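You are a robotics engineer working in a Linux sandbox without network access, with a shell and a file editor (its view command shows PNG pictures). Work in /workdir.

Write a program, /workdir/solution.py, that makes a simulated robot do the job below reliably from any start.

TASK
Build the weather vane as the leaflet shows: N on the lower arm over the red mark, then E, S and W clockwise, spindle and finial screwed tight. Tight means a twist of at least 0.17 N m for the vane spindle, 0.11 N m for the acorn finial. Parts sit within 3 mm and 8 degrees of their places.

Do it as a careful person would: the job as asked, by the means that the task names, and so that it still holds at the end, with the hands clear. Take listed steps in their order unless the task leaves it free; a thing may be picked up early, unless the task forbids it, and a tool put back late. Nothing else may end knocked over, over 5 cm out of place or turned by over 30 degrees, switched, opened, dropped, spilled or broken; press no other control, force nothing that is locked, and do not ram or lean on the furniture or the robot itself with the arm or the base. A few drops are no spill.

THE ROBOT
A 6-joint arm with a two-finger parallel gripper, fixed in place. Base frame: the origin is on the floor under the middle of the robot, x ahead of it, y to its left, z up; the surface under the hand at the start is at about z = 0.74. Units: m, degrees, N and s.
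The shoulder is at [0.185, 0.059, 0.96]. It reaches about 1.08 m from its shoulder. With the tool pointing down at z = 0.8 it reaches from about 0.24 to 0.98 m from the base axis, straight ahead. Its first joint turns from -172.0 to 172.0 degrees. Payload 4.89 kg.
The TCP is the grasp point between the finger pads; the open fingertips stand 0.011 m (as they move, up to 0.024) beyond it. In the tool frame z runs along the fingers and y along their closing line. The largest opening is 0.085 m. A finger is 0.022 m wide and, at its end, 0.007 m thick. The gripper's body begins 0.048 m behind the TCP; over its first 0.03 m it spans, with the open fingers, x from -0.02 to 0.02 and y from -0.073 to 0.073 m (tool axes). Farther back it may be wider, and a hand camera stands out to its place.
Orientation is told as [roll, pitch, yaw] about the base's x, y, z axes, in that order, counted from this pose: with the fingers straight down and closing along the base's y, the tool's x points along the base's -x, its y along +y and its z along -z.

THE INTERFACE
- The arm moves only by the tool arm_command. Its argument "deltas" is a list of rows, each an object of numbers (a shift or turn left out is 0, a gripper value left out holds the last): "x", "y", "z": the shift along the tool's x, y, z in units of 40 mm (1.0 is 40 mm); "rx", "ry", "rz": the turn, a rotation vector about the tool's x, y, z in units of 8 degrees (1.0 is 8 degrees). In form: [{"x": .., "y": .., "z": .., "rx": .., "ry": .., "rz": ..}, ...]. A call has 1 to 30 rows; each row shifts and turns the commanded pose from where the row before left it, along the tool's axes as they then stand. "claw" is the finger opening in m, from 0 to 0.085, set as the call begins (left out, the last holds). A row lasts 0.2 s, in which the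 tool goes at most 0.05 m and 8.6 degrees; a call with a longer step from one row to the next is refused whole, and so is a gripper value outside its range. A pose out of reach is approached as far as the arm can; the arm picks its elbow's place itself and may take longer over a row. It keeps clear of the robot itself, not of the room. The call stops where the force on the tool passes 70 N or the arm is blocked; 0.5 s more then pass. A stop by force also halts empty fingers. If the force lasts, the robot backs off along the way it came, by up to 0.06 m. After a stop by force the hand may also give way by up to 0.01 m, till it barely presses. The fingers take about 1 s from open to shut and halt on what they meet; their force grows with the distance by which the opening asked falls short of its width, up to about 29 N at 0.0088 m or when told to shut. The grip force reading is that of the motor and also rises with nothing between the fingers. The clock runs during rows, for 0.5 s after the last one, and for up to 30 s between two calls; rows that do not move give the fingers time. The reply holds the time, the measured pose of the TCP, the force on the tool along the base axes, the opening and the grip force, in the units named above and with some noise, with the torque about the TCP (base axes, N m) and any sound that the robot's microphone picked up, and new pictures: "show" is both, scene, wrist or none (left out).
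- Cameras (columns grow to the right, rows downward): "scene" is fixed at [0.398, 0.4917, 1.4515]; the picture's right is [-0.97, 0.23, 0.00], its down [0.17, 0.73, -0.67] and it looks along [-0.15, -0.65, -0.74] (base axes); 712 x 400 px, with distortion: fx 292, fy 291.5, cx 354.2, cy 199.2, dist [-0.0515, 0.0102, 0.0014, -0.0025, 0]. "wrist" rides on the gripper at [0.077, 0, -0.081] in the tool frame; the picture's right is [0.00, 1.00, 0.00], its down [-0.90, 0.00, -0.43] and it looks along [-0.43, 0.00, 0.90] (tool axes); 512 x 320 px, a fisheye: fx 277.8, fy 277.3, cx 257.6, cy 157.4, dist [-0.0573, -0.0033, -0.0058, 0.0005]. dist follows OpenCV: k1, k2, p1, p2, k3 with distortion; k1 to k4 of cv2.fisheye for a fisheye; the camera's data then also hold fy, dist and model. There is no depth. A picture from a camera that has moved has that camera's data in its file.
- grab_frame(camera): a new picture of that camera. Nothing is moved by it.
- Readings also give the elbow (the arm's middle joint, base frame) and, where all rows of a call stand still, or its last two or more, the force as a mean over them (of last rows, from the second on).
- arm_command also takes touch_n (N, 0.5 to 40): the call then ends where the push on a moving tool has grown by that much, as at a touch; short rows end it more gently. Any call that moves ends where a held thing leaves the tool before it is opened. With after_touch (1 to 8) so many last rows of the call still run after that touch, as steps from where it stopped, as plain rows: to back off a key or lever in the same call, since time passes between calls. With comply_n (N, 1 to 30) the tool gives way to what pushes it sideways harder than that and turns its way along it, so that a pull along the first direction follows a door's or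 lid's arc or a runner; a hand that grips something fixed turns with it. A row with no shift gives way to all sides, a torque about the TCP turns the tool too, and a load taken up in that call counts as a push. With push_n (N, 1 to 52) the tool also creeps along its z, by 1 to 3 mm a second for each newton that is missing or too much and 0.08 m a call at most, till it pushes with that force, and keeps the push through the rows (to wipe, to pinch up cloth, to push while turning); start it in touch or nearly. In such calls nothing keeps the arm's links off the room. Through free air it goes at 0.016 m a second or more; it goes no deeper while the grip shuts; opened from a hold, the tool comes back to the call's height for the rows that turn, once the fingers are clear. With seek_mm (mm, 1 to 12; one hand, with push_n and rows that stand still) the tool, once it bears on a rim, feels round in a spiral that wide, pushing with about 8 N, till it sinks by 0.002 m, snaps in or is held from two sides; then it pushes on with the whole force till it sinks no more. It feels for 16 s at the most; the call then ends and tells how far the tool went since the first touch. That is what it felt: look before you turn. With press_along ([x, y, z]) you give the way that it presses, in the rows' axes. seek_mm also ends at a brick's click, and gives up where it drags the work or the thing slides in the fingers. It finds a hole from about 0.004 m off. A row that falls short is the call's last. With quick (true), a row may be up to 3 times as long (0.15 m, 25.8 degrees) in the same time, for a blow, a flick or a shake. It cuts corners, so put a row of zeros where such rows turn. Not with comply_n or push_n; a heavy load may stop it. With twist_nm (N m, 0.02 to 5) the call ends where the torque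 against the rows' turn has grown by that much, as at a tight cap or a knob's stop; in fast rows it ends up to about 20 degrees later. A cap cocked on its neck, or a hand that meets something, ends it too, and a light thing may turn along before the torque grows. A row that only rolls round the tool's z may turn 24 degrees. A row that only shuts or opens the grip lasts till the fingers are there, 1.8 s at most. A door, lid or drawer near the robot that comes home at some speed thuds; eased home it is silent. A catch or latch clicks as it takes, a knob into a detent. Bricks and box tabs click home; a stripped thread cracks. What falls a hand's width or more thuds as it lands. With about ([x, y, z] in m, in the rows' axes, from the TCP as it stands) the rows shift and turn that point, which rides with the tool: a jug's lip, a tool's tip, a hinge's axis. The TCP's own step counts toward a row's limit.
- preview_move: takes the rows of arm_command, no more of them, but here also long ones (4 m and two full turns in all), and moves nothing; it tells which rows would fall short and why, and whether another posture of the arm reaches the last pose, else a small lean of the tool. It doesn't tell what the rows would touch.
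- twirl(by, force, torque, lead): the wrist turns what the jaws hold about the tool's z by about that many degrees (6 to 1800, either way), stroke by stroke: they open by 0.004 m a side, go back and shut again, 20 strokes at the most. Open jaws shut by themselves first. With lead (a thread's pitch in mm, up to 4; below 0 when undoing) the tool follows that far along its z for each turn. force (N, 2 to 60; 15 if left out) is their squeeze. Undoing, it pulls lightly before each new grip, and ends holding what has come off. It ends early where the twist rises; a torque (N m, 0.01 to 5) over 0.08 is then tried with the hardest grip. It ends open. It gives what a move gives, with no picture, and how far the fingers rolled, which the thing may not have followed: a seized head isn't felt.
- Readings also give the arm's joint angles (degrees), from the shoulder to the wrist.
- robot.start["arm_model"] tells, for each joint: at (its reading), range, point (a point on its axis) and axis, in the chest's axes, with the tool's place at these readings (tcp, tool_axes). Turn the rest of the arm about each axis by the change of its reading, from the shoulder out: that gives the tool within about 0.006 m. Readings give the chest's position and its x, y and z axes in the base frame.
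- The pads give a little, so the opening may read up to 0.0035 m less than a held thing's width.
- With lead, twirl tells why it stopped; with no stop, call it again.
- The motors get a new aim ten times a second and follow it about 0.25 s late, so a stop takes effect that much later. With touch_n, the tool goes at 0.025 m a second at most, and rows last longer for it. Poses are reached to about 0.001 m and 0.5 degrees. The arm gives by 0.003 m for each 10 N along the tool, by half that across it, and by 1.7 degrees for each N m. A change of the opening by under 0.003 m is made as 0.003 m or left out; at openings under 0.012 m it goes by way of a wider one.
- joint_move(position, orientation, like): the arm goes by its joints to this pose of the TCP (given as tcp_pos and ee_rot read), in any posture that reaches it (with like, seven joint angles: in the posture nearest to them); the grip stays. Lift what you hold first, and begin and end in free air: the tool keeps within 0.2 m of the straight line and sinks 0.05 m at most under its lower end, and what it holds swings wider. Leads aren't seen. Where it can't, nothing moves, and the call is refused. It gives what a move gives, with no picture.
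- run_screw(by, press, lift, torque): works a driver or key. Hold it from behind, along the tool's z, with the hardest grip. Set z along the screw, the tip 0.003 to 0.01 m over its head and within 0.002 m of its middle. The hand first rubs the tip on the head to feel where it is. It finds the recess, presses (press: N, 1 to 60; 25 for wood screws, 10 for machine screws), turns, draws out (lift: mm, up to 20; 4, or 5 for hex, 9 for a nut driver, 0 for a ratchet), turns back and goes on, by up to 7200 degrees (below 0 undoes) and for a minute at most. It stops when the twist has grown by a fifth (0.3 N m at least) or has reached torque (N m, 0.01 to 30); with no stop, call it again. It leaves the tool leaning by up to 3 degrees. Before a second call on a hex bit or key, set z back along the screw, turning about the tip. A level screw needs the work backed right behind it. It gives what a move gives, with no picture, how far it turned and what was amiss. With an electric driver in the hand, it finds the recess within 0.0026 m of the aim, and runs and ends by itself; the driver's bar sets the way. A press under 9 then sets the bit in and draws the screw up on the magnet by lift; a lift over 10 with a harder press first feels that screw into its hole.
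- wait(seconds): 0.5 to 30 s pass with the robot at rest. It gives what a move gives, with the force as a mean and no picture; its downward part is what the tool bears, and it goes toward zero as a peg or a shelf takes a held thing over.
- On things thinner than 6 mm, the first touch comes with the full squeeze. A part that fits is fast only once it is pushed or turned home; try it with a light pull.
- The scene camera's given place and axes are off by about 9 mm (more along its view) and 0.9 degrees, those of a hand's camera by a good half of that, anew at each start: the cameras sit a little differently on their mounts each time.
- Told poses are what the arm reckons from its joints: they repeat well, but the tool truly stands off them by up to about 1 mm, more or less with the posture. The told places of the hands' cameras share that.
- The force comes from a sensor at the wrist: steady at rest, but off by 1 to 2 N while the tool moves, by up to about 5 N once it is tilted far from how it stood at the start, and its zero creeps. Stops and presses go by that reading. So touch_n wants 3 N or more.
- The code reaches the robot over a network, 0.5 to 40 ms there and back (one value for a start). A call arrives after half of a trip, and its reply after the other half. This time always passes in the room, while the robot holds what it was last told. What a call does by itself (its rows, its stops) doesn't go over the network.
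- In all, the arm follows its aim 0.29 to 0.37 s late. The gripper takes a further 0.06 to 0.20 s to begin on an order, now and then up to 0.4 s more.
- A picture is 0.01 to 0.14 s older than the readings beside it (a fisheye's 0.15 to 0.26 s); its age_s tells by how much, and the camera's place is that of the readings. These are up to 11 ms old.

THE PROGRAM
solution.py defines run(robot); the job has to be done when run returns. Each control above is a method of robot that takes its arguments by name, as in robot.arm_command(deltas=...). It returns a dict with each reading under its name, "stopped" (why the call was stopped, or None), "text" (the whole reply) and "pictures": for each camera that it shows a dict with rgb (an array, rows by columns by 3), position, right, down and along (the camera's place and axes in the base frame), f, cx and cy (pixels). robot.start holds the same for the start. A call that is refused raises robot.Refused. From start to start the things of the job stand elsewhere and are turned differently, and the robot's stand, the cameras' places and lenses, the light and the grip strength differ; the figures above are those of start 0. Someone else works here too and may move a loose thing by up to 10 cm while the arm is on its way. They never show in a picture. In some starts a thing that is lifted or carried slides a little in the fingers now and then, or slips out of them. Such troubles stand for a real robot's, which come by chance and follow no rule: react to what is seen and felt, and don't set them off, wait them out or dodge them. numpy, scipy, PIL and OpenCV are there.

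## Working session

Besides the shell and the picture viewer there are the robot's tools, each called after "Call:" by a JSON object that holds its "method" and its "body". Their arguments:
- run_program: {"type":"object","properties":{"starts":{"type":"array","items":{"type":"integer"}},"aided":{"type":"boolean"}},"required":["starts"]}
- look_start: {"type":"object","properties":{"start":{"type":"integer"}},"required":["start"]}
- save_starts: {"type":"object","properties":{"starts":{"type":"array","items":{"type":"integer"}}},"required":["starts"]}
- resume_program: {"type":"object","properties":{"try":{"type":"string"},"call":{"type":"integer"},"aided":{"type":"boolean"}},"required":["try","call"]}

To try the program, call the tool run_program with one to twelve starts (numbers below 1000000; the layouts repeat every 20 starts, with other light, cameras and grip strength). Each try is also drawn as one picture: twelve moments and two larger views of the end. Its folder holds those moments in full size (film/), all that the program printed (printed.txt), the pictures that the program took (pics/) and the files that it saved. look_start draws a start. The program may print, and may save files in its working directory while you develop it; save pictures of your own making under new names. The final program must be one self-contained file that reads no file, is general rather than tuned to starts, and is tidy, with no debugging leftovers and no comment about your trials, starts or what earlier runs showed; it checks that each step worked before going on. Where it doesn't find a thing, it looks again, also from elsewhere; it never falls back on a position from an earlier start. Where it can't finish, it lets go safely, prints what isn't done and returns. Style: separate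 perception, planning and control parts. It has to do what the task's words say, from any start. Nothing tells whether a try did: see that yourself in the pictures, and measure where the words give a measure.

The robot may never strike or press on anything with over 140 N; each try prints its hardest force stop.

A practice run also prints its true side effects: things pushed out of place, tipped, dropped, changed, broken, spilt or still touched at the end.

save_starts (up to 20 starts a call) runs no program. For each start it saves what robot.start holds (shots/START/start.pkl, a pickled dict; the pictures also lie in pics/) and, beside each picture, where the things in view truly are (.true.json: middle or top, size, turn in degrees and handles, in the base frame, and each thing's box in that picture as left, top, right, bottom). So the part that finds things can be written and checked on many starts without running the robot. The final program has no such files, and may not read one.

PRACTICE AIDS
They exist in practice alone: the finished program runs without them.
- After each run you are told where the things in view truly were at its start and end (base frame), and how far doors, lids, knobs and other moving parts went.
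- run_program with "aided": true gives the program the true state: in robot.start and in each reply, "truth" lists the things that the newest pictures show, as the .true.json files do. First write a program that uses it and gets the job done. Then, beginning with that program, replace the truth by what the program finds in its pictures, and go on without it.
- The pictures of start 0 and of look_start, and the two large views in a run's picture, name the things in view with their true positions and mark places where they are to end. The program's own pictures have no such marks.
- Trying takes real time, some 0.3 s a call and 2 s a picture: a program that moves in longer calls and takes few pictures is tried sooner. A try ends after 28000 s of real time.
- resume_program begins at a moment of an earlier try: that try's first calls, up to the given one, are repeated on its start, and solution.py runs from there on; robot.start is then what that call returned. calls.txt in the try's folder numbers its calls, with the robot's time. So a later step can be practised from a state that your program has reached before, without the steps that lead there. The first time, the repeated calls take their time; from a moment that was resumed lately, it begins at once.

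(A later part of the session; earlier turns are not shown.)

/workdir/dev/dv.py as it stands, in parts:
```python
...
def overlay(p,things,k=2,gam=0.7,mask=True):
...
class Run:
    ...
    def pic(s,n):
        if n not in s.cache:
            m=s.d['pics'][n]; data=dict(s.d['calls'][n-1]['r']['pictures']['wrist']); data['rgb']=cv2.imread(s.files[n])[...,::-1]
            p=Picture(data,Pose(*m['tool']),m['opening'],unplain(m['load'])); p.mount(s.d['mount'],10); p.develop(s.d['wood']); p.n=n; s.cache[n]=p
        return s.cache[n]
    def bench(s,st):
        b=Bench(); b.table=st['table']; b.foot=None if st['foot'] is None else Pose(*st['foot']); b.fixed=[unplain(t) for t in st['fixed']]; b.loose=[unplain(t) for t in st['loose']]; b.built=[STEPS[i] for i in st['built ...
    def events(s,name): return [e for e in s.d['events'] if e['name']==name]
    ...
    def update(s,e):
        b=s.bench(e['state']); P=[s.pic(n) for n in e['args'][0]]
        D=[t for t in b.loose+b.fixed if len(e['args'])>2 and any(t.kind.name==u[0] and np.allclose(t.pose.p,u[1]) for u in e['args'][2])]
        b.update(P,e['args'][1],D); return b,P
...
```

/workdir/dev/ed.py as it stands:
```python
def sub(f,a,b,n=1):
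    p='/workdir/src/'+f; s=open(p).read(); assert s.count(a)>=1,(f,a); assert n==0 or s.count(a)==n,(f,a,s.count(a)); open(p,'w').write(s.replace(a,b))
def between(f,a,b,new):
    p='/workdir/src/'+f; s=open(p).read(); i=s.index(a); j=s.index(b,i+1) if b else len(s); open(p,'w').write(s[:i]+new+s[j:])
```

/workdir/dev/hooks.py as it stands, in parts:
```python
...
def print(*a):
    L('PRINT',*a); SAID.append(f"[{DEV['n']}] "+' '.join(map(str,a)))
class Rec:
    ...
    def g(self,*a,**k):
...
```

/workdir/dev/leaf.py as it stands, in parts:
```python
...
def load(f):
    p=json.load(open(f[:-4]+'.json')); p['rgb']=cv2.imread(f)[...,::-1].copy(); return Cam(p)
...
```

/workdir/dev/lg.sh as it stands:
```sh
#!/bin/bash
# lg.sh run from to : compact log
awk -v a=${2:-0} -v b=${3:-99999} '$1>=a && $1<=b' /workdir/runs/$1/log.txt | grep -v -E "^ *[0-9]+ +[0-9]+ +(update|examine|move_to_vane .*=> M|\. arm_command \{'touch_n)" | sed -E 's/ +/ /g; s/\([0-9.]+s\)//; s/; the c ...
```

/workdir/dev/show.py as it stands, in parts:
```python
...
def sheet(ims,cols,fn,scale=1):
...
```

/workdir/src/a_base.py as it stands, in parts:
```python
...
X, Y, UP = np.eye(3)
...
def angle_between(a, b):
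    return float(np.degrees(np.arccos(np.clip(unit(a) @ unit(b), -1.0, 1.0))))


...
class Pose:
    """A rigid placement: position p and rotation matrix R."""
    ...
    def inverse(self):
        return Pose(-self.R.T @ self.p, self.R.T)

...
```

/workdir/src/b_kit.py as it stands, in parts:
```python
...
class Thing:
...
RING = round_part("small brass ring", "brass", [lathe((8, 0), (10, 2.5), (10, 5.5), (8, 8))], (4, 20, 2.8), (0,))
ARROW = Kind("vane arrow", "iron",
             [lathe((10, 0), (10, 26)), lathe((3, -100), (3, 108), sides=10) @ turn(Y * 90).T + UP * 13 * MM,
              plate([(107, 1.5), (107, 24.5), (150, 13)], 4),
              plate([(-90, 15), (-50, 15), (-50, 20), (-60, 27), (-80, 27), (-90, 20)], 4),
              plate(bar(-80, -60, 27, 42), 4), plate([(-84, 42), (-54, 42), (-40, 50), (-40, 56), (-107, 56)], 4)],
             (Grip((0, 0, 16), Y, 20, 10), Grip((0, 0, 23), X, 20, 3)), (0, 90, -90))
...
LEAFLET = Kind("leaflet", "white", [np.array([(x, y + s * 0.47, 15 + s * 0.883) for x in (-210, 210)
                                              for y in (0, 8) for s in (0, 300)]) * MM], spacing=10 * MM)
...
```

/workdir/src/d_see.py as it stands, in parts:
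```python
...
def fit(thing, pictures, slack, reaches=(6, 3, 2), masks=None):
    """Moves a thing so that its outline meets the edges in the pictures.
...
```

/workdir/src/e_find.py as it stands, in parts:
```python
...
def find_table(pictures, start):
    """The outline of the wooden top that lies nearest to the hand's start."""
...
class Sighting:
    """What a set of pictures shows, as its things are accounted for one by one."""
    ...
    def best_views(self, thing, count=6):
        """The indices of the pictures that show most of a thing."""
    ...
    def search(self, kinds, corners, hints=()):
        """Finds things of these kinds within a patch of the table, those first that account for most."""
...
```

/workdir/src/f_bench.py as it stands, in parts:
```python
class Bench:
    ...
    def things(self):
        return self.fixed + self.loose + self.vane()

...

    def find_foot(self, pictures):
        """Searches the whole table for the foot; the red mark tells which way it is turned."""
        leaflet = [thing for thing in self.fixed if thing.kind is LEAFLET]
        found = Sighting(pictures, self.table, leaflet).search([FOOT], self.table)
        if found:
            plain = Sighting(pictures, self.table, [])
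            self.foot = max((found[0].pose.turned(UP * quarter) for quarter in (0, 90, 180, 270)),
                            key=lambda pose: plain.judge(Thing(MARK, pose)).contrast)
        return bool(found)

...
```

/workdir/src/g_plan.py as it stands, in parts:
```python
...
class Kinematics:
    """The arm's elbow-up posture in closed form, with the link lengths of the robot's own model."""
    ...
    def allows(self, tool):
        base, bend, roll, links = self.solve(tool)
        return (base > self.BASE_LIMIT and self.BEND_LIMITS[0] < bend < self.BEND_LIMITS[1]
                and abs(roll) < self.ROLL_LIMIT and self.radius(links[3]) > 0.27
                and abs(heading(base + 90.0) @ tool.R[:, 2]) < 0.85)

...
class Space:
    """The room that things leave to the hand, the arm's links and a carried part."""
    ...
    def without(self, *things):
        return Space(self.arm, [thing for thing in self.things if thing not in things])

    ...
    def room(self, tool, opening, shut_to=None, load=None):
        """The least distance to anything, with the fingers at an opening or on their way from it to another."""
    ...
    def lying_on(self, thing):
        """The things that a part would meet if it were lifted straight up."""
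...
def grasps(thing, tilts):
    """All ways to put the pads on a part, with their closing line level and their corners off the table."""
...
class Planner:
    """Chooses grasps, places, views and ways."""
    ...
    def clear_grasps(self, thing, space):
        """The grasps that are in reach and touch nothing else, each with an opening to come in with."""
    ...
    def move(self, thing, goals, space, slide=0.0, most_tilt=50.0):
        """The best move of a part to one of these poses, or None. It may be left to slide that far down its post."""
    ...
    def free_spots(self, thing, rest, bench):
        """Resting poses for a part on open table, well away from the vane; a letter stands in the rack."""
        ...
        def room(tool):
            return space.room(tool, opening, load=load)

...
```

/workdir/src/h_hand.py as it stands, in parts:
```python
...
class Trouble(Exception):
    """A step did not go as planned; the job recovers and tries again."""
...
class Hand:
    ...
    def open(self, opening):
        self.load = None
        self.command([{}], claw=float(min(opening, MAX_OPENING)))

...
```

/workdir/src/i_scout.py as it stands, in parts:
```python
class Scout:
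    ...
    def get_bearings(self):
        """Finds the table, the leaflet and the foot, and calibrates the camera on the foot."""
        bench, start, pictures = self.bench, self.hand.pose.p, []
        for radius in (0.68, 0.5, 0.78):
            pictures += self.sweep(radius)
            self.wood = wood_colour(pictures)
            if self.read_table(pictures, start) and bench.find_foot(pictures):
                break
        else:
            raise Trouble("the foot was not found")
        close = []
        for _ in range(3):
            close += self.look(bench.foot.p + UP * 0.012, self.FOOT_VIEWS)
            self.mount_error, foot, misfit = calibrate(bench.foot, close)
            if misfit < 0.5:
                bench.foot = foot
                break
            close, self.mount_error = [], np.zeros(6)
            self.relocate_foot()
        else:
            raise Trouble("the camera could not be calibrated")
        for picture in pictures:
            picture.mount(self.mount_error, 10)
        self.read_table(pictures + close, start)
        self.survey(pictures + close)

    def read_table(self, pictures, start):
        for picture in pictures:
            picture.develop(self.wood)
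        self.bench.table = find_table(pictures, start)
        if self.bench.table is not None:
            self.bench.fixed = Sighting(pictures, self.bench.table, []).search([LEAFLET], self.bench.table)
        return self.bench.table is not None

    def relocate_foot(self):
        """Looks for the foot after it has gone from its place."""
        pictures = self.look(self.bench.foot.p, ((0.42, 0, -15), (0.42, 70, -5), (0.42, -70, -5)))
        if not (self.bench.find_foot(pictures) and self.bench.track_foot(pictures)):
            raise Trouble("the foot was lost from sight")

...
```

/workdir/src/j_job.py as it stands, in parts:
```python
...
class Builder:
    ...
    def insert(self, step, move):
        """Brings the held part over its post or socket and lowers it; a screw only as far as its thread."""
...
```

```bash
cd /workdir; cat src/j_job.py
```

```text
# ======================================================================================================================
# The job
# ======================================================================================================================

class Builder:
    """Builds the vane step by step, checks each step and tries again where one went wrong."""
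    ATTEMPTS = 8

    def __init__(self, robot):
        self.hand, self.bench = Hand(robot), Bench()
        self.planner = Planner(Kinematics(robot.start))
        self.scout = Scout(self.hand, self.planner, self.bench)
        self.tight, self.done = [], []

    def build(self):
        self.scout.get_bearings()
        for step in STEPS:
            self.persist(self.complete, step)
            self.done.append(step)
        self.persist(self.point_north, next(step for step in STEPS if step.kind is ARROW))

    def persist(self, work, step):
        for attempt in range(self.ATTEMPTS):
            try:
                if attempt:
                    self.recover(step)
                return work(step)
            except Lost:
                raise
            except Trouble as trouble:
                print(f"The {step.kind.name}: {trouble}.")
        raise Trouble(f"the {step.kind.name} could not be fitted")

    def complete(self, step):
        if step not in self.bench.built:
            self.add(step)
        seen = self.verify(step)
        if seen.pose.p[2] - step.thing(self.bench.foot).pose.p[2] > 3 * MM:
            self.reseat(step, seen)
            raise Trouble("it sat too high")
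        if step.tight and step not in self.tight:
            self.tighten(step)

    def add(self, step):
        if step.kind is ARM:
            self.clear_the_way(step)
        thing, move = self.prepare(step)
        self.pick(thing, move.grasp)
        self.insert(step, move)
        self.bench.built.append(step)
        if step.tight:
            self.screw(step)
        self.let_go(move.grasp.opening)

    def verify(self, step):
        """The part as it is seen on the vane. Where sight leaves that open, it must not be seen lying beside it."""
        bench, scout = self.bench, self.scout
        seen = scout.inspect(step) or scout.inspect(step, 40)
        if seen:
            return seen
        known = sum(thing.kind is step.kind for thing in bench.loose)
        bench.built.remove(step)
        scout.look_around(bench.foot.p)
        if sum(thing.kind is step.kind for thing in bench.loose) > known:
            raise Trouble("it fell off the vane")
        bench.built.append(step)
        return step.thing(bench.foot)

    def recover(self, step):
        """Gets the hand empty and clear, and looks for what it may have lost."""
        hand, bench = self.hand, self.bench
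        if hand.load:
            return self.put_back()
        point = hand.pose.p
        self.let_go(hand.opening + 0.01)
        self.scout.look_around(point)
        if step.kind in bench.missing() and step not in bench.built \
                and np.linalg.norm((point - step.thing(bench.foot).pose.p)[:2]) < 0.05 and self.scout.inspect(step):
            bench.built.append(step)

    def finish(self):
        """Leaves the hand empty and high above the table."""
        for action in (self.put_back, self.scout.rise):
            try:
                action()
            except Trouble as trouble:
                print(f"While clearing the hand: {trouble}.")

    # Finding a part and making it ready.

    def find(self, kind):
        """The part of a kind that lies nearest to the foot, freshly examined."""
        bench, searches = self.bench, self.searches()
        for _ in range(14):
            candidates = [thing for thing in bench.loose if thing.kind is kind]
            if candidates:
                guess = min(candidates, key=lambda thing: np.linalg.norm(thing.middle - bench.foot.p))
                thing = self.scout.examine(guess)
                if thing:
                    return thing
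                if kind in bench.missing():
                    self.scout.look_around(guess.middle)
            elif next(searches, "none left") == "none left":
                break
        raise Lost(f"the {kind.name} was not found")

    def searches(self):
        """Ever more thorough searches for a missing part, also under the long ones."""
        yield self.scout.look_around(self.bench.foot.p)
        yield self.scout.survey()
        for cover in [thing for thing in self.bench.loose if thing.kind in (ARROW, ARM)]:
            cover = self.scout.examine(cover) if cover in self.bench.loose else None
            if cover:
                self.set_aside(cover)
                yield self.scout.look_around(cover.middle)
        yield self.scout.survey((), 0.26, 50)
        yield self.scout.survey((), 0.26, -50)

    def move_to_vane(self, thing, step):
        """Screws go on with the hand upright, and only a fallen letter goes on straight from lying."""
        if thing.kind in LETTERS:
            slide, most_tilt = 0.0, 50.0
        elif thing.pose.lean > 35:
            return None
        else:
            slide, most_tilt = (0.0, 1.0) if step.tight else (max(0.0, step.entry - step.seat - 20) * MM, 35.0)
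        return self.planner.move(thing, step.goals(self.bench.foot), self.scout.space(), slide, most_tilt)

    def prepare(self, step):
        """Finds the part and a move that takes it to the vane; stands it up or frees it first if need be."""
        for _ in range(5):
            thing = self.find(step.kind)
            move = self.move_to_vane(thing, step)
            if move:
                return thing, move
            self.set_aside(thing)
        raise Trouble("no way to take it was found")

    def set_aside(self, thing, depth=0):
        """Puts a part on open table, as upright as it can get; what is in the way of that is set aside instead."""
        bench, planner, space = self.bench, self.planner, self.scout.space()
        for rest in dict.fromkeys((0, *(tip for tip in thing.kind.tips if tip < thing.rest), thing.rest)):
            drop = 9 * MM if rest in thing.kind.tips else 0.0
            move = planner.move(thing, planner.free_spots(thing, rest, bench), space, drop)
            if move:
                self.pick(thing, move.grasp)
                return self.put_down(move)
        blockers = planner.blockers(thing, space, bench.loose)
        if not blockers or depth > 1:
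            raise Trouble(f"the {thing.kind.name} cannot be reached")
        blocker = self.scout.examine(blockers[0])
        if blocker:
            self.set_aside(blocker, depth + 1)

    def clear_the_way(self, step):
        """Sets aside the later parts that the vane's arms would keep the hand from."""
        bench = self.bench
        for later in STEPS[STEPS.index(step) + 1:]:
            space = Space(self.planner.arm, bench.vane(STEPS[:STEPS.index(later)]))
            for thing in [t for t in bench.loose if t.kind is later.kind and t.kind is not ARM]:
                if np.linalg.norm(thing.middle - bench.foot.p) < 0.2 + thing.kind.radius \
                        and not self.planner.easy_to_take(thing, space):
                    thing = self.scout.examine(thing)
                    if thing:
                        self.set_aside(thing)

    # Handling.

    def pick(self, thing, grasp):
        """Takes a part after a last look from just above it, and lifts it clear."""
        hand, bench = self.hand, self.bench
        self.scout.go(self.planner.arm.drawn_in(grasp.hover), grasp.opening)
        shift = bench.last_look(thing, self.scout.snap())
        if shift is None:
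            raise Trouble(f"the {thing.kind.name} is no longer where it was")
        self.take_hold(replace(grasp, tool=shift * grasp.tool))
        bench.loose.remove(thing)
        space, cloud = self.scout.space(), hand.carried.cloud
        lift = next((h for h in np.arange(0.02, 0.14, 0.01) if space.distance(cloud + UP * h) > 0.01), 0.03)
        hand.follow([self.planner.arm.drawn_in(hand.pose.raised(lift))], 6 * MM)

    def take_hold(self, grasp):
        """Comes down on a part by feel and shuts the fingers on it."""
        hand, tool = self.hand, grasp.tool
        try:
            near = tool.shifted(unit(grasp.hover.p - tool.p) * 0.022)
            if not (hand.follow([near], 0.015, touch_n=6) and hand.feel(tool, 5)) and hand.pose.gap(tool)[0] > 2 * MM:
                raise Trouble("the fingers met something on their way down")
            hand.settle(tool)
            hand.shut(grasp.width, grasp.load)
        except Trouble:
            self.planner.failed.append(tool)
            raise

    def put_down(self, move):
        hand, kind = self.hand, move.grasp.load.kind
        tool = move.grasp.tool_for(move.goal)
        self.scout.go(tool.raised(0.035))
        if kind in LETTERS and move.goal.lean < 20:
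            self.lower(tool, 15 * MM)
        else:
            hand.feel(tool.raised(move.short or -4 * MM), 3.5)
        self.bench.loose.append(Thing(kind, move.goal))
        self.let_go(move.grasp.opening)

    def put_back(self):
        """Puts down whatever the hand holds, on the nearest free spot."""
        hand = self.hand
        if hand.load:
            thing, space = hand.carried, self.scout.space()
            grasp = Grasp(hand.pose, hand.load, hand.opening, hand.opening + 0.018, 0.0)
            for rest in sorted(thing.kind.rests, key=lambda rest: rest != thing.rest):
                for goal in self.planner.free_spots(thing, rest, self.bench):
                    for _, short in self.planner.release(grasp, goal, space, 0.015, 60.0):
                        return self.put_down(Move(grasp, goal, short))
            raise Trouble(f"there is no place to put the {thing.kind.name} down")

    def let_go(self, opening):
        hand = self.hand
        hand.open(opening)
        away = hand.pose.shifted(-0.02 * hand.pose.R[:, 2])
        hand.follow([away, self.planner.arm.drawn_in(away.raised(0.03))], 0.012)
        space = self.scout.space()
        rise = next((h for h in np.arange(0, 0.12, 0.02) if space.room(hand.pose.raised(h), MAX_OPENING) > 0.02), 0.0)
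        if rise:
            hand.follow([self.planner.arm.drawn_in(hand.pose.raised(rise))], 0.02)

    # Fitting.

    def insert(self, step, move):
        """Brings the held part over its post or socket and lowers it; a screw only as far as its thread."""
        on_foot = self.bench.foot.inverse() * move.grasp.tool_for(move.goal)
        depth = (step.entry - step.seat) * MM
        for _ in range(3):
            seated = self.line_up(on_foot, depth + 0.025)
            if self.set_on_thread(seated.raised(depth)) if step.tight else self.lower(seated, depth, move.short):
                return
            self.hand.follow([self.hand.pose.raised(seated.p[2] + depth + 0.025 - self.hand.pose.p[2])], 0.01)
        raise Trouble("it would not go home")

    def line_up(self, on_foot, height):
        """Hovers over the seat until a picture shows the foot where it is reckoned; gives the hand's seated pose."""
        for _ in range(4):
            foot = self.bench.foot
            self.scout.go((foot * on_foot).raised(height))
            if not self.bench.track_foot([self.scout.snap()]):
                self.scout.relocate_foot()
            elif self.bench.foot.gap(foot)[0] < 3 * MM:
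                return self.bench.foot * on_foot
        raise Trouble("the foot could not be made out")

    def lower(self, seated, depth, short=0.0):
        """Lowers the held part by feel, seeking its way where it catches; tells whether it went home.

        A part that has slid in the fingers bears on its seat early: that much is allowed once seeking gains nothing."""
        hand = self.hand
        hand.arrive(seated.raised(depth + 5 * MM))
        for _ in range(4):
            hand.descend(seated.p[2] + short - 1.5 * MM)
            caught = hand.pose.p[2]
            if caught - seated.p[2] < short + 3.5 * MM:
                return True
            hand.seek()
            sunk, height = caught - hand.pose.p[2], hand.pose.p[2] - seated.p[2]
            if sunk < 1.5 * MM or (sunk > depth - 2 * MM > 10 * MM):
                return height < short + 9 * MM
        return False

    def set_on_thread(self, entry):
        hand = self.hand
        hand.arrive(entry.raised(5 * MM))
        if hand.descend(entry.p[2] - 5 * MM):
            return False
        return hand.pose.p[2] < entry.p[2] - 0.5 * MM or hand.seek()

    def reseat(self, step, seen):
        """Takes hold of a part that sits too high on the vane, and works it down."""
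        bench, expected = self.bench, step.thing(self.bench.foot)
        space = Space(self.planner.arm, bench.fixed + bench.loose + bench.vane([s for s in bench.built if s != step]))
        move = self.planner.rework(seen, expected.pose, space, 1.0 if step.tight else 50.0)
        if not move:
            raise Trouble("it sits too high, out of the fingers' reach")
        self.scout.go(move.grasp.hover, move.grasp.opening)
        self.take_hold(move.grasp)
        try:
            if step.tight:
                self.screw(step)
            else:
                self.hand.seek()
        finally:
            self.let_go(move.grasp.opening)

    def screw(self, step):
        """Runs a screw part down until the twist rises."""
        for _ in range(5):
            stop = self.hand.twirl(900, 1.6 * step.tight, 1.25)
            if stop:
                if "torque asked for" in stop:
                    self.tight.append(step)
                return
        raise Trouble("its thread did not take")

    def tighten(self, step):
        """Turns a screw part by its thickest girth until the twist is well above what is asked."""
        hand, axis = self.hand, self.bench.foot.p
        space = Space(self.planner.arm, self.bench.things())
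        grasp = self.planner.wrench(step.thing(self.bench.foot), space)
        if not grasp:
            raise Trouble("there is no room to tighten it")
        self.scout.go(grasp.tool.shifted(-0.07 * grasp.tool.R[:, 2]), grasp.opening)
        try:
            hand.feel(grasp.tool, 5)
            hand.settle(grasp.tool)
            zero, twists = hand.resting_twist(axis), [0.0, 0.0]
            hand.shut(grasp.width)
            while len(twists) < 14 and np.mean(twists[-2:]) < 1.75 * step.tight:
                hand.pivot(-4.3, axis)
                twists.append(hand.twist(axis) - zero)
        finally:
            hand.open(grasp.opening)
            hand.follow([hand.pose.shifted(-0.07 * hand.pose.R[:, 2])], 0.012)
        if sorted(twists)[-3] < 1.25 * step.tight and np.mean(twists[-2:]) < 1.75 * step.tight:
            raise Trouble("it is not tight yet")
        self.tight.append(step)

    def point_north(self, step):
        """Screwing on the finial may swing the arrow: shutting the fingers on its shaft's line brings it back."""
        hand, bench = self.hand, self.bench
        for _ in range(3):
            seen = self.scout.inspect(step)
            if seen and abs(wrap(seen.pose.yaw - bench.foot.yaw)) < 4:
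                return
            line = step.thing(bench.foot).pose
            tool = Pose(line((0.058, 0, 0.029)), hand_rotation(line.yaw + 180))
            self.scout.go(tool.raised(0.07), MAX_OPENING)
            if hand.feel(tool, 4):
                hand.open(0.008)
            self.let_go(0.04)
        raise Trouble("it does not point north")


def run(robot):
    builder = Builder(robot)
    try:
        builder.build()
        print("The weather vane is built.")
    except Trouble as trouble:
        left = [step.kind.name for step in STEPS if step not in builder.done]
        print(f"Not finished: {trouble}. Still to fit: {', '.join(left) or 'nothing'}.")
    builder.finish()
```

```bash
cd /workdir; ls runs | tr '\n' ' '; du -sh runs; df -h /workdir | tail -1; ls shots | tr '\n' ' '; ls shots/8 shots/8/pics; python - <<'E'
import json
d=json.load(open('/workdir/shots/8/pics/000_scene.true.json'))
print(json.dumps(d)[:3000])
E
```

```text
002_start4 003_start0 004_start4 005_start4 006_start4 007_start4 008_start4 009_start4 010_start4 011_start4 012_start4 013_start4 014_start0 014_start1 014_start10 014_start11 014_start13 014_start14 014_start16 014_start2 014_start5 014_start7 014_start8 014_start9 015_start11 015_start3 016_start2 016_start9 017_start2 017_start3 017_start4 017_start5 018_start2 019_start0 019_start1 019_start10 019_start11 019_start12 019_start3 019_start4 019_start5 019_start6 019_start7 019_start8 019_start9 1.1G	runs
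/dev/vda        252G  2.7G   79G   4% /
0 1 10 11 12 13 14 15 16 17 18 19 2 3 4 5 6 7 8 9 shots/8:
pics
start.pkl

shots/8/pics:
000_scene.json
000_scene.png
000_scene.true.json
000_wrist.json
000_wrist.png
000_wrist.true.json
{"time_s": 0.0, "things": [{"name": "vane foot", "centre": [0.59, -0.409, 0.803], "size": [0.136, 0.136, 0.126], "yaw": 108.0, "tilt": 0, "foot_top_z": [0.74, 0.865], "box": [405, 113, 473, 177]}, {"name": "iron skirt", "centre": [0.356, -0.512, 0.751], "size": [0.052, 0.052, 0.022], "yaw": -136.0, "tilt": 0, "foot_top_z": [0.74, 0.762], "box": [367, 203, 389, 225]}, {"name": "large copper ball", "centre": [0.403, -0.784, 0.761], "size": [0.048, 0.048, 0.042], "yaw": 57.0, "tilt": 0, "foot_top_z": [0.74, 0.782], "box": [447, 307, 472, 335]}, {"name": "wide brass collar", "centre": [0.469, -0.333, 0.748], "size": [0.029, 0.029, 0.015], "yaw": -25.0, "tilt": 0, "foot_top_z": [0.74, 0.755], "box": [380, 132, 392, 143]}, {"name": "compass arm", "centre": [0.834, -0.144, 0.75], "size": [0.232, 0.022, 0.02], "yaw": -149.0, "tilt": 0, "foot_top_z": [0.74, 0.76], "box": [440, 33, 478, 81]}, {"name": "compass arm", "centre": [0.789, 0.058, 0.75], "size": [0.232, 0.022, 0.02], "yaw": -140.0, "tilt": 0, "foot_top_z": [0.74, 0.76], "box": [401, 1, 431, 45]}, {"name": "iron washer", "centre": [0.672, -0.303, 0.744], "size": [0.032, 0.032, 0.008], "yaw": -60.0, "tilt": 0, "foot_top_z": [0.74, 0.748], "box": [438, 102, 450, 113]}, {"name": "small copper ball", "centre": [0.273, -0.702, 0.754], "size": [0.032, 0.032, 0.028], "yaw": 73.0, "tilt": 0, "foot_top_z": [0.74, 0.768], "box": [375, 301, 391, 318]}, {"name": "small brass ring", "centre": [0.657, -0.554, 0.744], "size": [0.02, 0.02, 0.008], "yaw": 66.0, "tilt": 0, "foot_top_z": [0.74, 0.748], "box": [486, 178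, 495, 186]}, {"name": "vane arrow", "centre": [0.658, -0.608, 0.749], "size": [0.258, 0.02, 0.056], "yaw": -122.0, "tilt": 90, "foot_top_z": [0.733, 0.765], "box": [491, 154, 514, 251]}, {"name": "small brass ring", "centre": [0.494, -0.556, 0.744], "size": [0.02, 0.02, 0.008], "yaw": 70.0, "tilt": 0, "foot_top_z": [0.74, 0.748], "box": [433, 203, 442, 211]}, {"name": "east letter", "centre": [0.82, -0.038, 0.78], "size": [0.034, 0.006, 0.063], "yaw": -140.0, "tilt": 0, "foot_top_z": [0.749, 0.812], "box": [437, 15, 447, 36]}, {"name": "north letter", "centre": [0.766, -0.084, 0.78], "size": [0.034, 0.006, 0.063], "yaw": -140.0, "tilt": 0, "foot_top_z": [0.749, 0.812], "box": [431, 28, 441, 49]}, {"name": "west letter", "centre": [0.713, -0.129, 0.78], "size": [0.049, 0.006, 0.063], "yaw": -140.0, "tilt": 0, "foot_top_z": [0.749, 0.812], "box": [424, 40, 435, 63]}, {"name": "south letter", "centre": [0.659, -0.174, 0.78], "size": [0.034, 0.006, 0.063], "yaw": -140.0, "tilt": 0, "foot_top_z": [0.749, 0.812], "box": [416, 57, 425, 77]}, {"name": "vane spindle", "centre": [0.435, -0.537, 0.794], "size": [0.024, 0.024, 0.107], "yaw": -123.0, "tilt": 0, "foot_top_z": [0.74, 0.847], "box": [408, 192, 427, 215]}]}
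```

```bash
cd /workdir; export OMP_NUM_THREADS=1; cat > /tmp/l1.py <<'E'
exec(open('/workdir/dev/dv.py').read())
r=Run('019_start8')
ev=r.events('update')[0]
b=r.bench(ev['state'])
ns=ev['args'][0]
print(len(ns), ns)
P=[r.pic(n) for n in ns]
lf=[t for t in b.fixed if t.kind is LEAFLET][0]
print(lf.pose.p, lf.pose.yaw)
S=Sighting(P,b.table,[])
v=S.best_views(lf,9); print(v)
sheet([overlay(P[i],[lf],k=1) for i in v],3,'leaf.png')
E
cat dev/show.py; python /tmp/l1.py
```

```text
import sys,pickle,cv2,numpy as np
def sheet(ims,cols,fn,scale=1):
    h=max(i.shape[0] for i in ims);w=max(i.shape[1] for i in ims)
    rows=-(-len(ims)//cols); S=np.zeros((rows*h,cols*w,3),np.uint8)
    for k,i in enumerate(ims):
        if i.ndim==2: i=np.dstack([i]*3)
        S[k//cols*h:k//cols*h+i.shape[0],k%cols*w:k%cols*w+i.shape[1]]=i
    if scale!=1: S=cv2.resize(S,None,fx=scale,fy=scale,interpolation=cv2.INTER_CUBIC if scale>1 else cv2.INTER_AREA)
    cv2.imwrite('/workdir/pics/'+fn,S[...,::-1])
29 [3, 5, 7, 9, 11, 13, 15, 17, 20, 22, 24, 26, 28, 30, 32, 34, 36, 38, 40, 42, 44, 46, 48, 50, 52, 54, 56, 58, 60]
[ 0.83 -0.48  0.73] -137.51232270826625
[25, 24, 26, 2, 3, 1, 4]
```

View /workdir/pics/leaf.png

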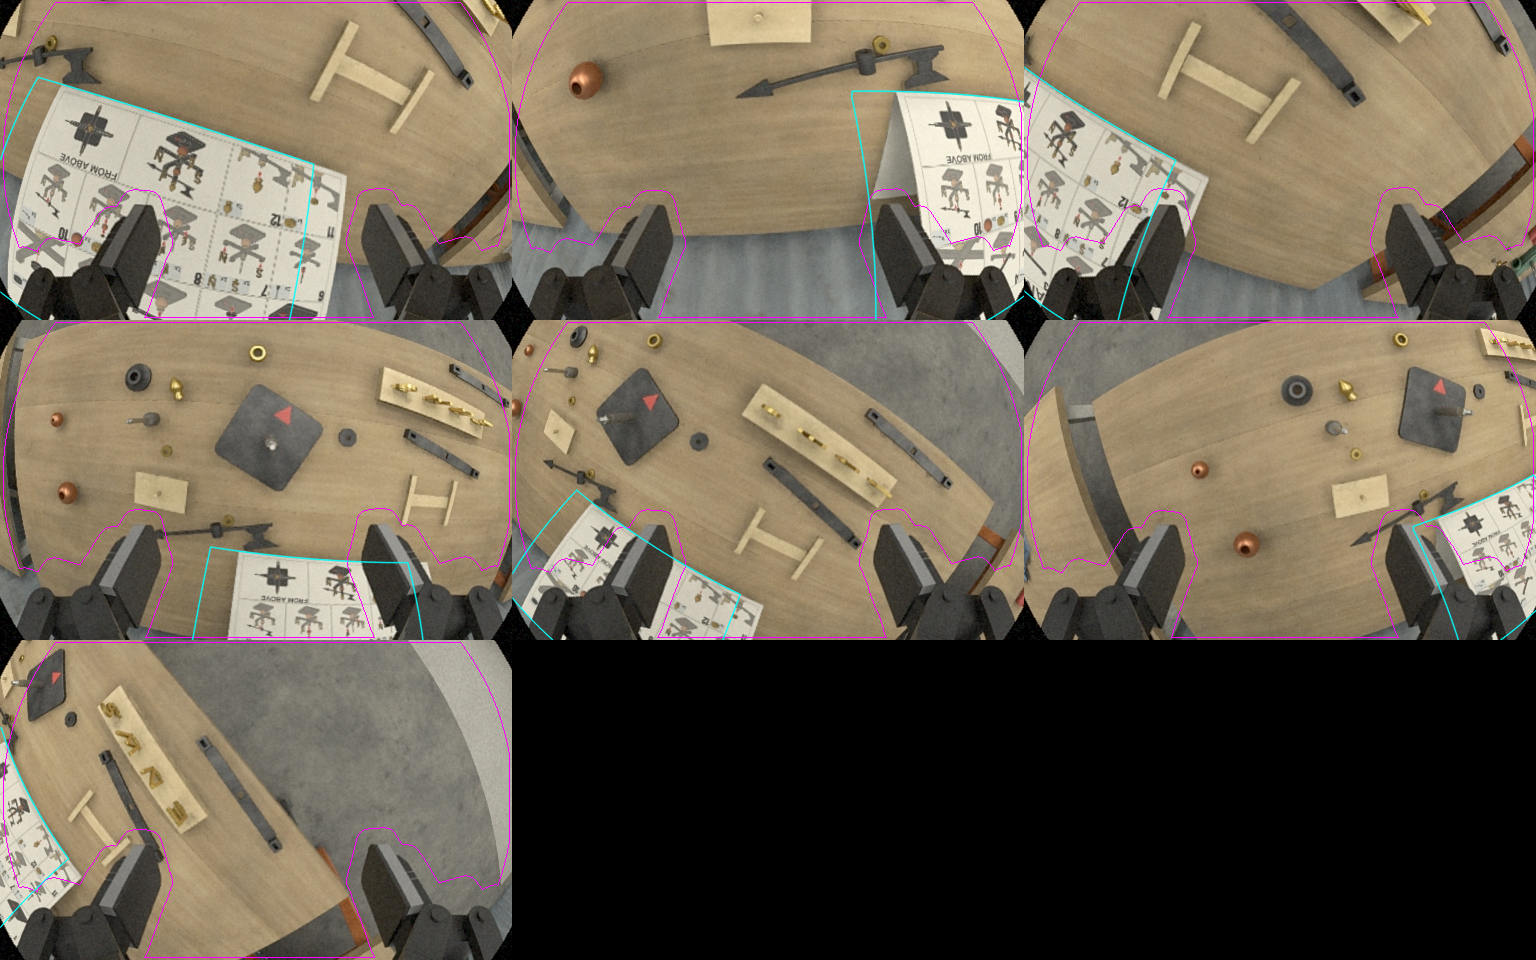

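```bash
cd /workdir; export OMP_NUM_THREADS=1; cat > /tmp/e1.py <<'E'
import sys; sys.path.insert(0,'/workdir/dev')
from ed import *
sub('f_bench.py','''    def find_foot(self, pictures):''','''    def find_leaflet(self, pictures):
        """Finds the leaflet or fits it afresh. Its lower edge shows best, so it is slid along that to meet its sides."""
        sighting, known = Sighting(pictures, self.table, []), [t for t in self.fixed if t.kind is LEAFLET]
        for board in known or Sighting(pictures, self.table, []).search([LEAFLET], self.table):
            views = [pictures[i] for i in sighting.best_views(board, 8)]
            starts = [Thing(LEAFLET, board.pose * Pose(X * shift)) for shift in np.arange(-0.12, 0.13, 0.015)]
            fits = [fit(start, views, (0.01, 0.01, 0, 0, 0, 3.0), (8, 4, 2)) for start in starts]
            self.fixed = [max(fits, key=lambda pair: pair[1])[0]] + [t for t in self.fixed if t not in known]

    def find_foot(self, pictures):''')
E
python /tmp/e1.py; cat > /tmp/l2.py <<'E'
exec(open('/workdir/dev/dv.py').read())
ims=[]
for name in sys.argv[2:]:
    try: r=Run(name); ev=r.events('update')[0]
    except Exception as e: print(name,'skip'); continue
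    b=r.bench(ev['state']); ns=ev['args'][0]; P=[r.pic(n) for n in ns]
    old=[t for t in b.fixed if t.kind is LEAFLET]
    b.fixed=[]; t=time.time(); b.find_leaflet(P[:11]); a=b.fixed[:1]; b.find_leaflet(P); c=b.fixed[:1]
    print(name,[(x.pose.p*1000).round() for x in old+a+c],[round(x.pose.yaw) for x in old+a+c],round(time.time()-t,1))
    if c:
        S=Sighting(P,b.table,[]); v=S.best_views(c[0],9)
        ims+=[overlay(P[i],c,k=1,mask=False) for i in v[:2]]
sheet(ims,4,sys.argv[1],0.75)
E
ls runs/*/log.pkl | tr '\n' ' '; python /tmp/l2.py leaf.png 019_start8 019_start0 019_start10 019_start4 017_start3 017_start5 017_start2 016_start9 015_start11 014_start13 014_start14 014_start16 014_start7 014_start1
```

```text
runs/004_start4/log.pkl runs/005_start4/log.pkl runs/006_start4/log.pkl runs/008_start4/log.pkl runs/009_start4/log.pkl runs/011_start4/log.pkl runs/012_start4/log.pkl runs/013_start4/log.pkl runs/014_start0/log.pkl runs/014_start1/log.pkl runs/014_start10/log.pkl runs/014_start11/log.pkl runs/014_start13/log.pkl runs/014_start14/log.pkl runs/014_start16/log.pkl runs/014_start2/log.pkl runs/014_start5/log.pkl runs/014_start7/log.pkl runs/014_start8/log.pkl runs/014_start9/log.pkl runs/016_start2/log.pkl runs/016_start9/log.pkl runs/017_start2/log.pkl runs/017_start3/log.pkl runs/017_start4/log.pkl runs/017_start5/log.pkl runs/019_start0/log.pkl runs/019_start10/log.pkl runs/019_start4/log.pkl runs/019_start8/log.pkl 019_start8 [array([ 831., -477.,  725.]), array([ 869., -440.,  725.]), array([ 871., -439.,  725.])] [-138, -137, -138] 0.6
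019_start0 [array([ 655., -412.,  725.]), array([ 654., -412.,  725.]), array([ 654., -411.,  725.])] [-131, -131, -131] 1.0
019_start10 [array([ 553., -597.,  725.]), array([ 553., -597.,  725.]), array([ 553., -597.,  725.])] [-134, -134, -134] 1.1
019_start4 [array([ 685., -490.,  725.]), array([ 685., -490.,  725.]), array([ 685., -490.,  725.])] [-124, -124, -124] 0.9
017_start3 [array([ 280., -314.,  725.]), array([ 691., -542.,  725.]), array([ 692., -542.,  725.])] [-135, -135, -135] 1.1
017_start5 [array([ 859., -521.,  725.]), array([ 859., -521.,  725.]), array([ 857., -522.,  725.])] [-130, -130, -130] 0.8
017_start2 [array([ 788., -446.,  725.]), array([ 789., -445.,  725.]), array([ 789., -446.,  725.])] [-137, -137, -137] 1.0
016_start9 [array([ 753., -642.,  725.]), array([ 756., -640.,  725.]), array([ 754., -643.,  725.])] [-138, -138, -138] 0.9
015_start11 skip
014_start13 skip
014_start14 skip
014_start16 skip
014_start7 skip
014_start1 skip
```

View /workdir/pics/leaf.png

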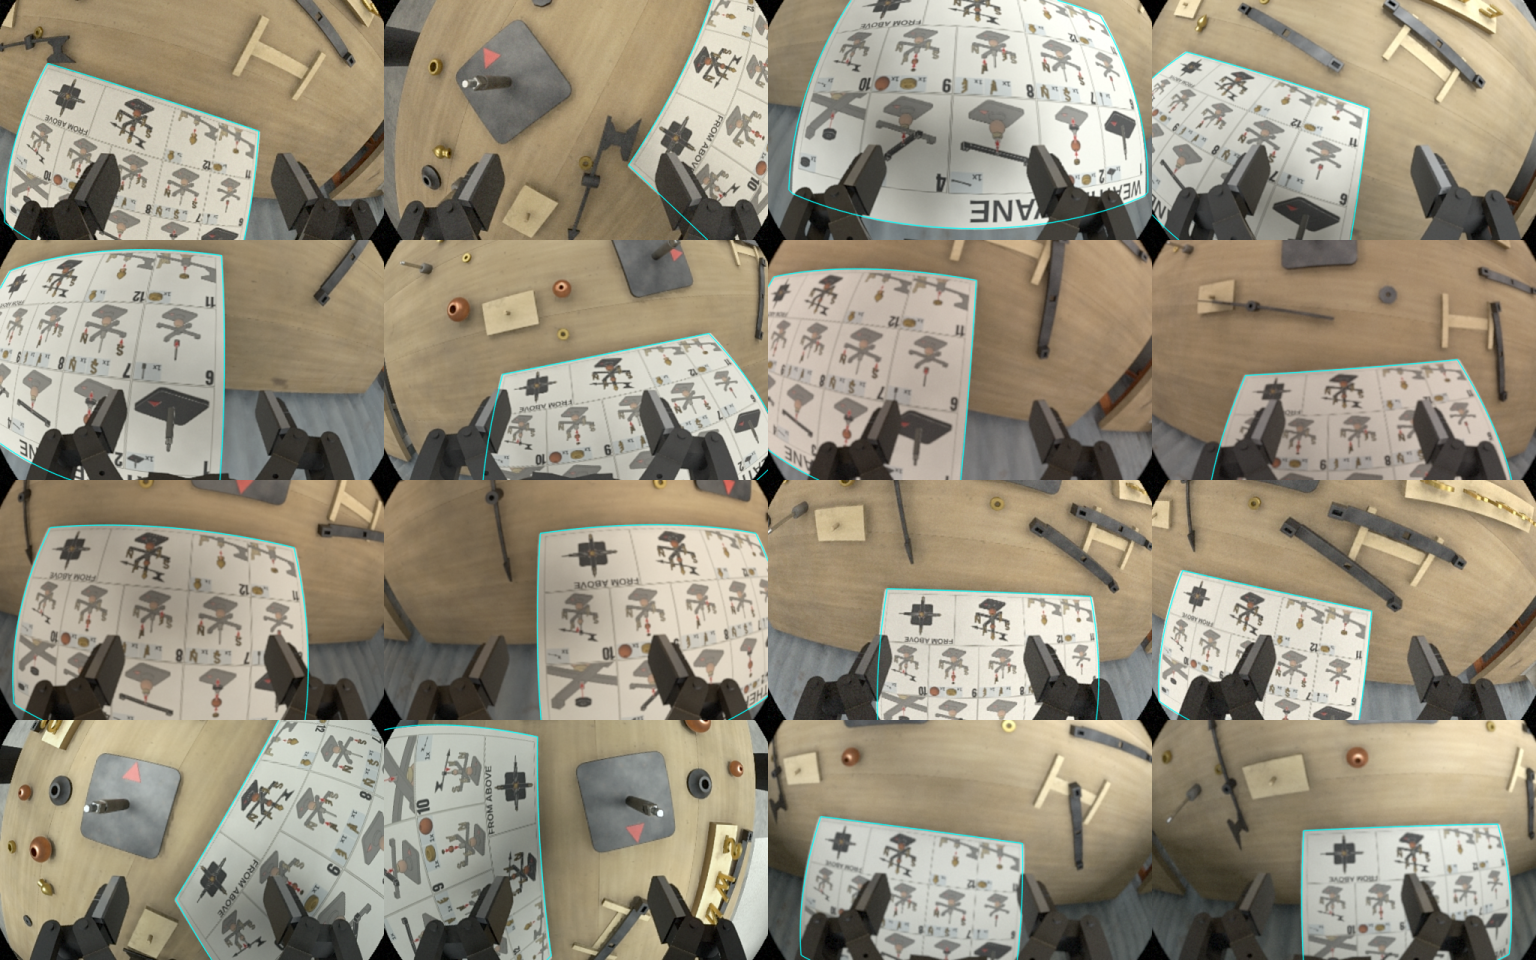

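```bash
cd /workdir; export OMP_NUM_THREADS=1; cat > /tmp/e1.py <<'E'
import sys; sys.path.insert(0,'/workdir/dev')
from ed import *
sub('i_scout.py','''            if self.read_table(pictures, start) and bench.find_foot(pictures):
                break
        else:
            raise Trouble("the foot was not found")''','''            if self.read_table(pictures, start) and bench.find_foot(pictures) and bench.fixed:
                break
        if not bench.foot:
            raise Trouble("the foot was not found")''')
sub('i_scout.py','''        self.bench.table = find_table(pictures, start)
        if self.bench.table is not None:
            self.bench.fixed = Sighting(pictures, self.bench.table, []).search([LEAFLET], self.bench.table)
''','''        self.bench.table, self.bench.fixed = find_table(pictures, start), []
        if self.bench.table is not None:
            self.bench.find_leaflet(pictures)
''')
sub('i_scout.py','''            self.relocate_foot()
        bench.update(pictures, bench.table,''','''            self.relocate_foot()
        bench.find_leaflet(pictures)
        bench.update(pictures, bench.table,''')
E
python /tmp/e1.py; dev/lg.sh 019_start8 60 999 | tail -40; cat > /tmp/l3.py <<'E'
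exec(open('/workdir/dev/dv.py').read())
r=Run('019_start8'); ev=r.events('update')[0]
P=[r.pic(n) for n in ev['args'][0]]
e=r.events('set_aside')[-1]
b=r.bench(e['state']); b.find_leaflet(P)
pl=Planner(Kinematics(r.d['start'])); sp=Space(pl.arm,b.things())
for t in b.loose:
    if t.kind in (ARROW,RING):
        G=list(pl.clear_grasps(t,sp.without(t)))
        print(t.kind.name,t.middle,t.rest,len(G),[round(g.cost,1) for g in G[:8]], [o.kind.name for o in sp.without(t).lying_on(t)])
        for rest in dict.fromkeys((0,t.rest)):
            m=pl.move(t,pl.free_spots(t,rest,b),sp,0.0); print('  ',rest,m and (m.grasp.cost,m.grasp.tool.p,angle_between(m.grasp.tool.R[:,2],-UP)))
E
python /tmp/l3.py
```

```text
 157 499 set_aside vane arrow@[658, -606, 10]y-122l90<err[-0.2, 1.8, 1.0] y-122 l90> 1
 157 499 PRINT The compass arm: the vane arrow cannot be reached.
 157 499 recover compass arm
 159 503 look_around [0.654, -0.607, 0.91]
 165 517 complete compass arm
 165 517 clear_the_way compass arm
 169 528 found small brass ring@[656, -554, 4]y-0l0<err[-0.6, -0.1, 0.0] y66 l0>
 169 528 set_aside small brass ring@[656, -554, 4]y-0l0<err[-0.6, -0.1, 0.0] y66 l0>
 173 539 found vane arrow@[658, -606, 10]y-122l90<err[-0.2, 1.8, 1.0] y-122 l90>
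 173 539 set_aside vane arrow@[658, -606, 10]y-122l90<err[-0.2, 1.8, 1.0] y-122 l90> 1
 173 539 PRINT The compass arm: the vane arrow cannot be reached.
 173 539 recover compass arm
 175 543 look_around [0.654, -0.607, 0.91]
 181 558 complete compass arm
 181 558 clear_the_way compass arm
 185 569 found small brass ring@[656, -554, 4]y0l0<err[-0.6, -0.1, 0.0] y66 l0>
 185 569 set_aside small brass ring@[656, -554, 4]y0l0<err[-0.6, -0.1, 0.0] y66 l0>
 189 581 found vane arrow@[658, -606, 10]y-122l90<err[-0.3, 1.8, 1.0] y-122 l90>
 189 581 set_aside vane arrow@[658, -606, 10]y-122l90<err[-0.3, 1.8, 1.0] y-122 l90> 1
 189 581 PRINT The compass arm: the vane arrow cannot be reached.
 189 581 recover compass arm
 191 585 look_around [0.654, -0.606, 0.91]
 197 599 complete compass arm
 197 599 clear_the_way compass arm
 201 609 found small brass ring@[656, -554, 4]y0l0<err[-0.7, -0.2, 0.0] y66 l0>
 201 609 set_aside small brass ring@[656, -554, 4]y0l0<err[-0.7, -0.2, 0.0] y66 l0>
 205 621 found vane arrow@[658, -606, 10]y-122l90<err[-0.3, 1.7, 1.0] y-122 l90>
 205 621 set_aside vane arrow@[658, -606, 10]y-122l90<err[-0.3, 1.7, 1.0] y-122 l90> 1
 205 621 PRINT The compass arm: the vane arrow cannot be reached.
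 205 621 recover compass arm
 207 625 look_around [0.654, -0.606, 0.91]
 213 639 complete compass arm
 213 639 clear_the_way compass arm
 217 650 found small brass ring@[656, -554, 4]y0l0<err[-0.6, -0.2, 0.0] y66 l0>
 217 650 set_aside small brass ring@[656, -554, 4]y0l0<err[-0.6, -0.2, 0.0] y66 l0>
 221 663 found vane arrow@[657, -607, 10]y-122l88<err[-0.8, 0.9, 1.1] y-122 l90>
 221 663 set_aside vane arrow@[657, -607, 10]y-122l88<err[-0.8, 0.9, 1.1] y-122 l90> 1
 221 663 PRINT The compass arm: the vane arrow cannot be reached.
 221 663 recover compass arm
 221 663 Traceback (most recent call last):
small brass ring [ 0.49 -0.56  0.74] 0 50 [np.float64(4.1), np.float64(4.2), np.float64(0.4), np.float64(2.8), np.float64(4.0), np.float64(4.4), np.float64(0.7), np.float64(3.0)] []
   0 (np.float64(0.3414430348238154), array([ 0.49, -0.56,  0.77]), 0.00011459665254114654)
small brass ring [ 0.66 -0.55  0.74] 0 0 [] []
   0 None
vane arrow [ 0.66 -0.61  0.75] -90 0 [] []
   0 None
   -90 None
```

```bash
cd /workdir; export OMP_NUM_THREADS=1; cat > /tmp/l3.py <<'E'
exec(open('/workdir/dev/dv.py').read())
r=Run('019_start8'); ev=r.events('update')[0]
P=[r.pic(n) for n in ev['args'][0]]
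e=r.events('set_aside')[-1]
b=r.bench(e['state']); b.find_leaflet(P)
pl=Planner(Kinematics(r.d['start'])); sp=Space(pl.arm,b.things())
t=[t for t in b.loose if t.kind is ARROW][0]
ring=min([x for x in b.loose if x.kind is RING],key=lambda x:np.linalg.norm(x.middle-t.middle))
print('ring in arrow frame',t.pose.inverse()(ring.middle)*1000)
own=Space(pl.arm,[t]); 
for g in grasps(t,Planner.TILTS):
    op=g.width+0.008
    bl=[(o.kind.name[-8:],round(Space(pl.arm,[o]).room(g.tool,op,g.width)*1000,1)) for o in sp.things if o is not t]
    print(round(g.cost,1),pl.arm.allows(g.tool),round(own.room(g.tool,op)*1000,1),[x for x in bl if x[1]<3],(t.pose.inverse()*g.tool).p*1000)
E
python /tmp/l3.py
```

```text
ring in arrow frame [-22.69   6.79  -0.84]
3.0 True 0.0 [('leaflet', 0.0)] [ -0.89 -21.12  23.87]
4.0 True 0.0 [('leaflet', 0.0)] [ -0.88 -20.65  27.53]
4.0 True 0.0 [] [ -0.88 -20.95  20.19]
5.0 False 0.0 [('leaflet', 0.0)] [ -0.84 -19.55  31.05]
5.0 True 0.0 [] [ -0.84 -20.14  16.59]
6.2 False 0.0 [('leaflet', -38.5)] [ -0.75 -17.45  34.94]
6.2 True 0.0 [] [ -0.75 -18.37  12.54]
7.5 False 1.6 [('leaflet', -53.1)] [ -0.64 -14.5   38.76]
7.5 True 0.0 [('ass ring', 2.0)] [ -0.64 -15.75   8.48]
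3.0 True 0.0 [] [ -0.89 -21.12  23.87]
4.0 True 0.0 [] [ -0.88 -20.95  20.19]
4.0 True 0.0 [] [ -0.88 -20.65  27.53]
5.0 True 0.0 [] [ -0.84 -20.14  16.59]
5.0 False 0.0 [] [ -0.84 -19.55  31.05]
6.2 True 0.0 [] [ -0.75 -18.37  12.54]
6.2 False 0.0 [('leaflet', -38.5)] [ -0.75 -17.45  34.94]
7.5 True 0.0 [('ass ring', 2.0), ('foot', 0.1)] [ -0.64 -15.75   8.48]
7.5 False 1.6 [('leaflet', -53.1)] [ -0.64 -14.5   38.76]
```

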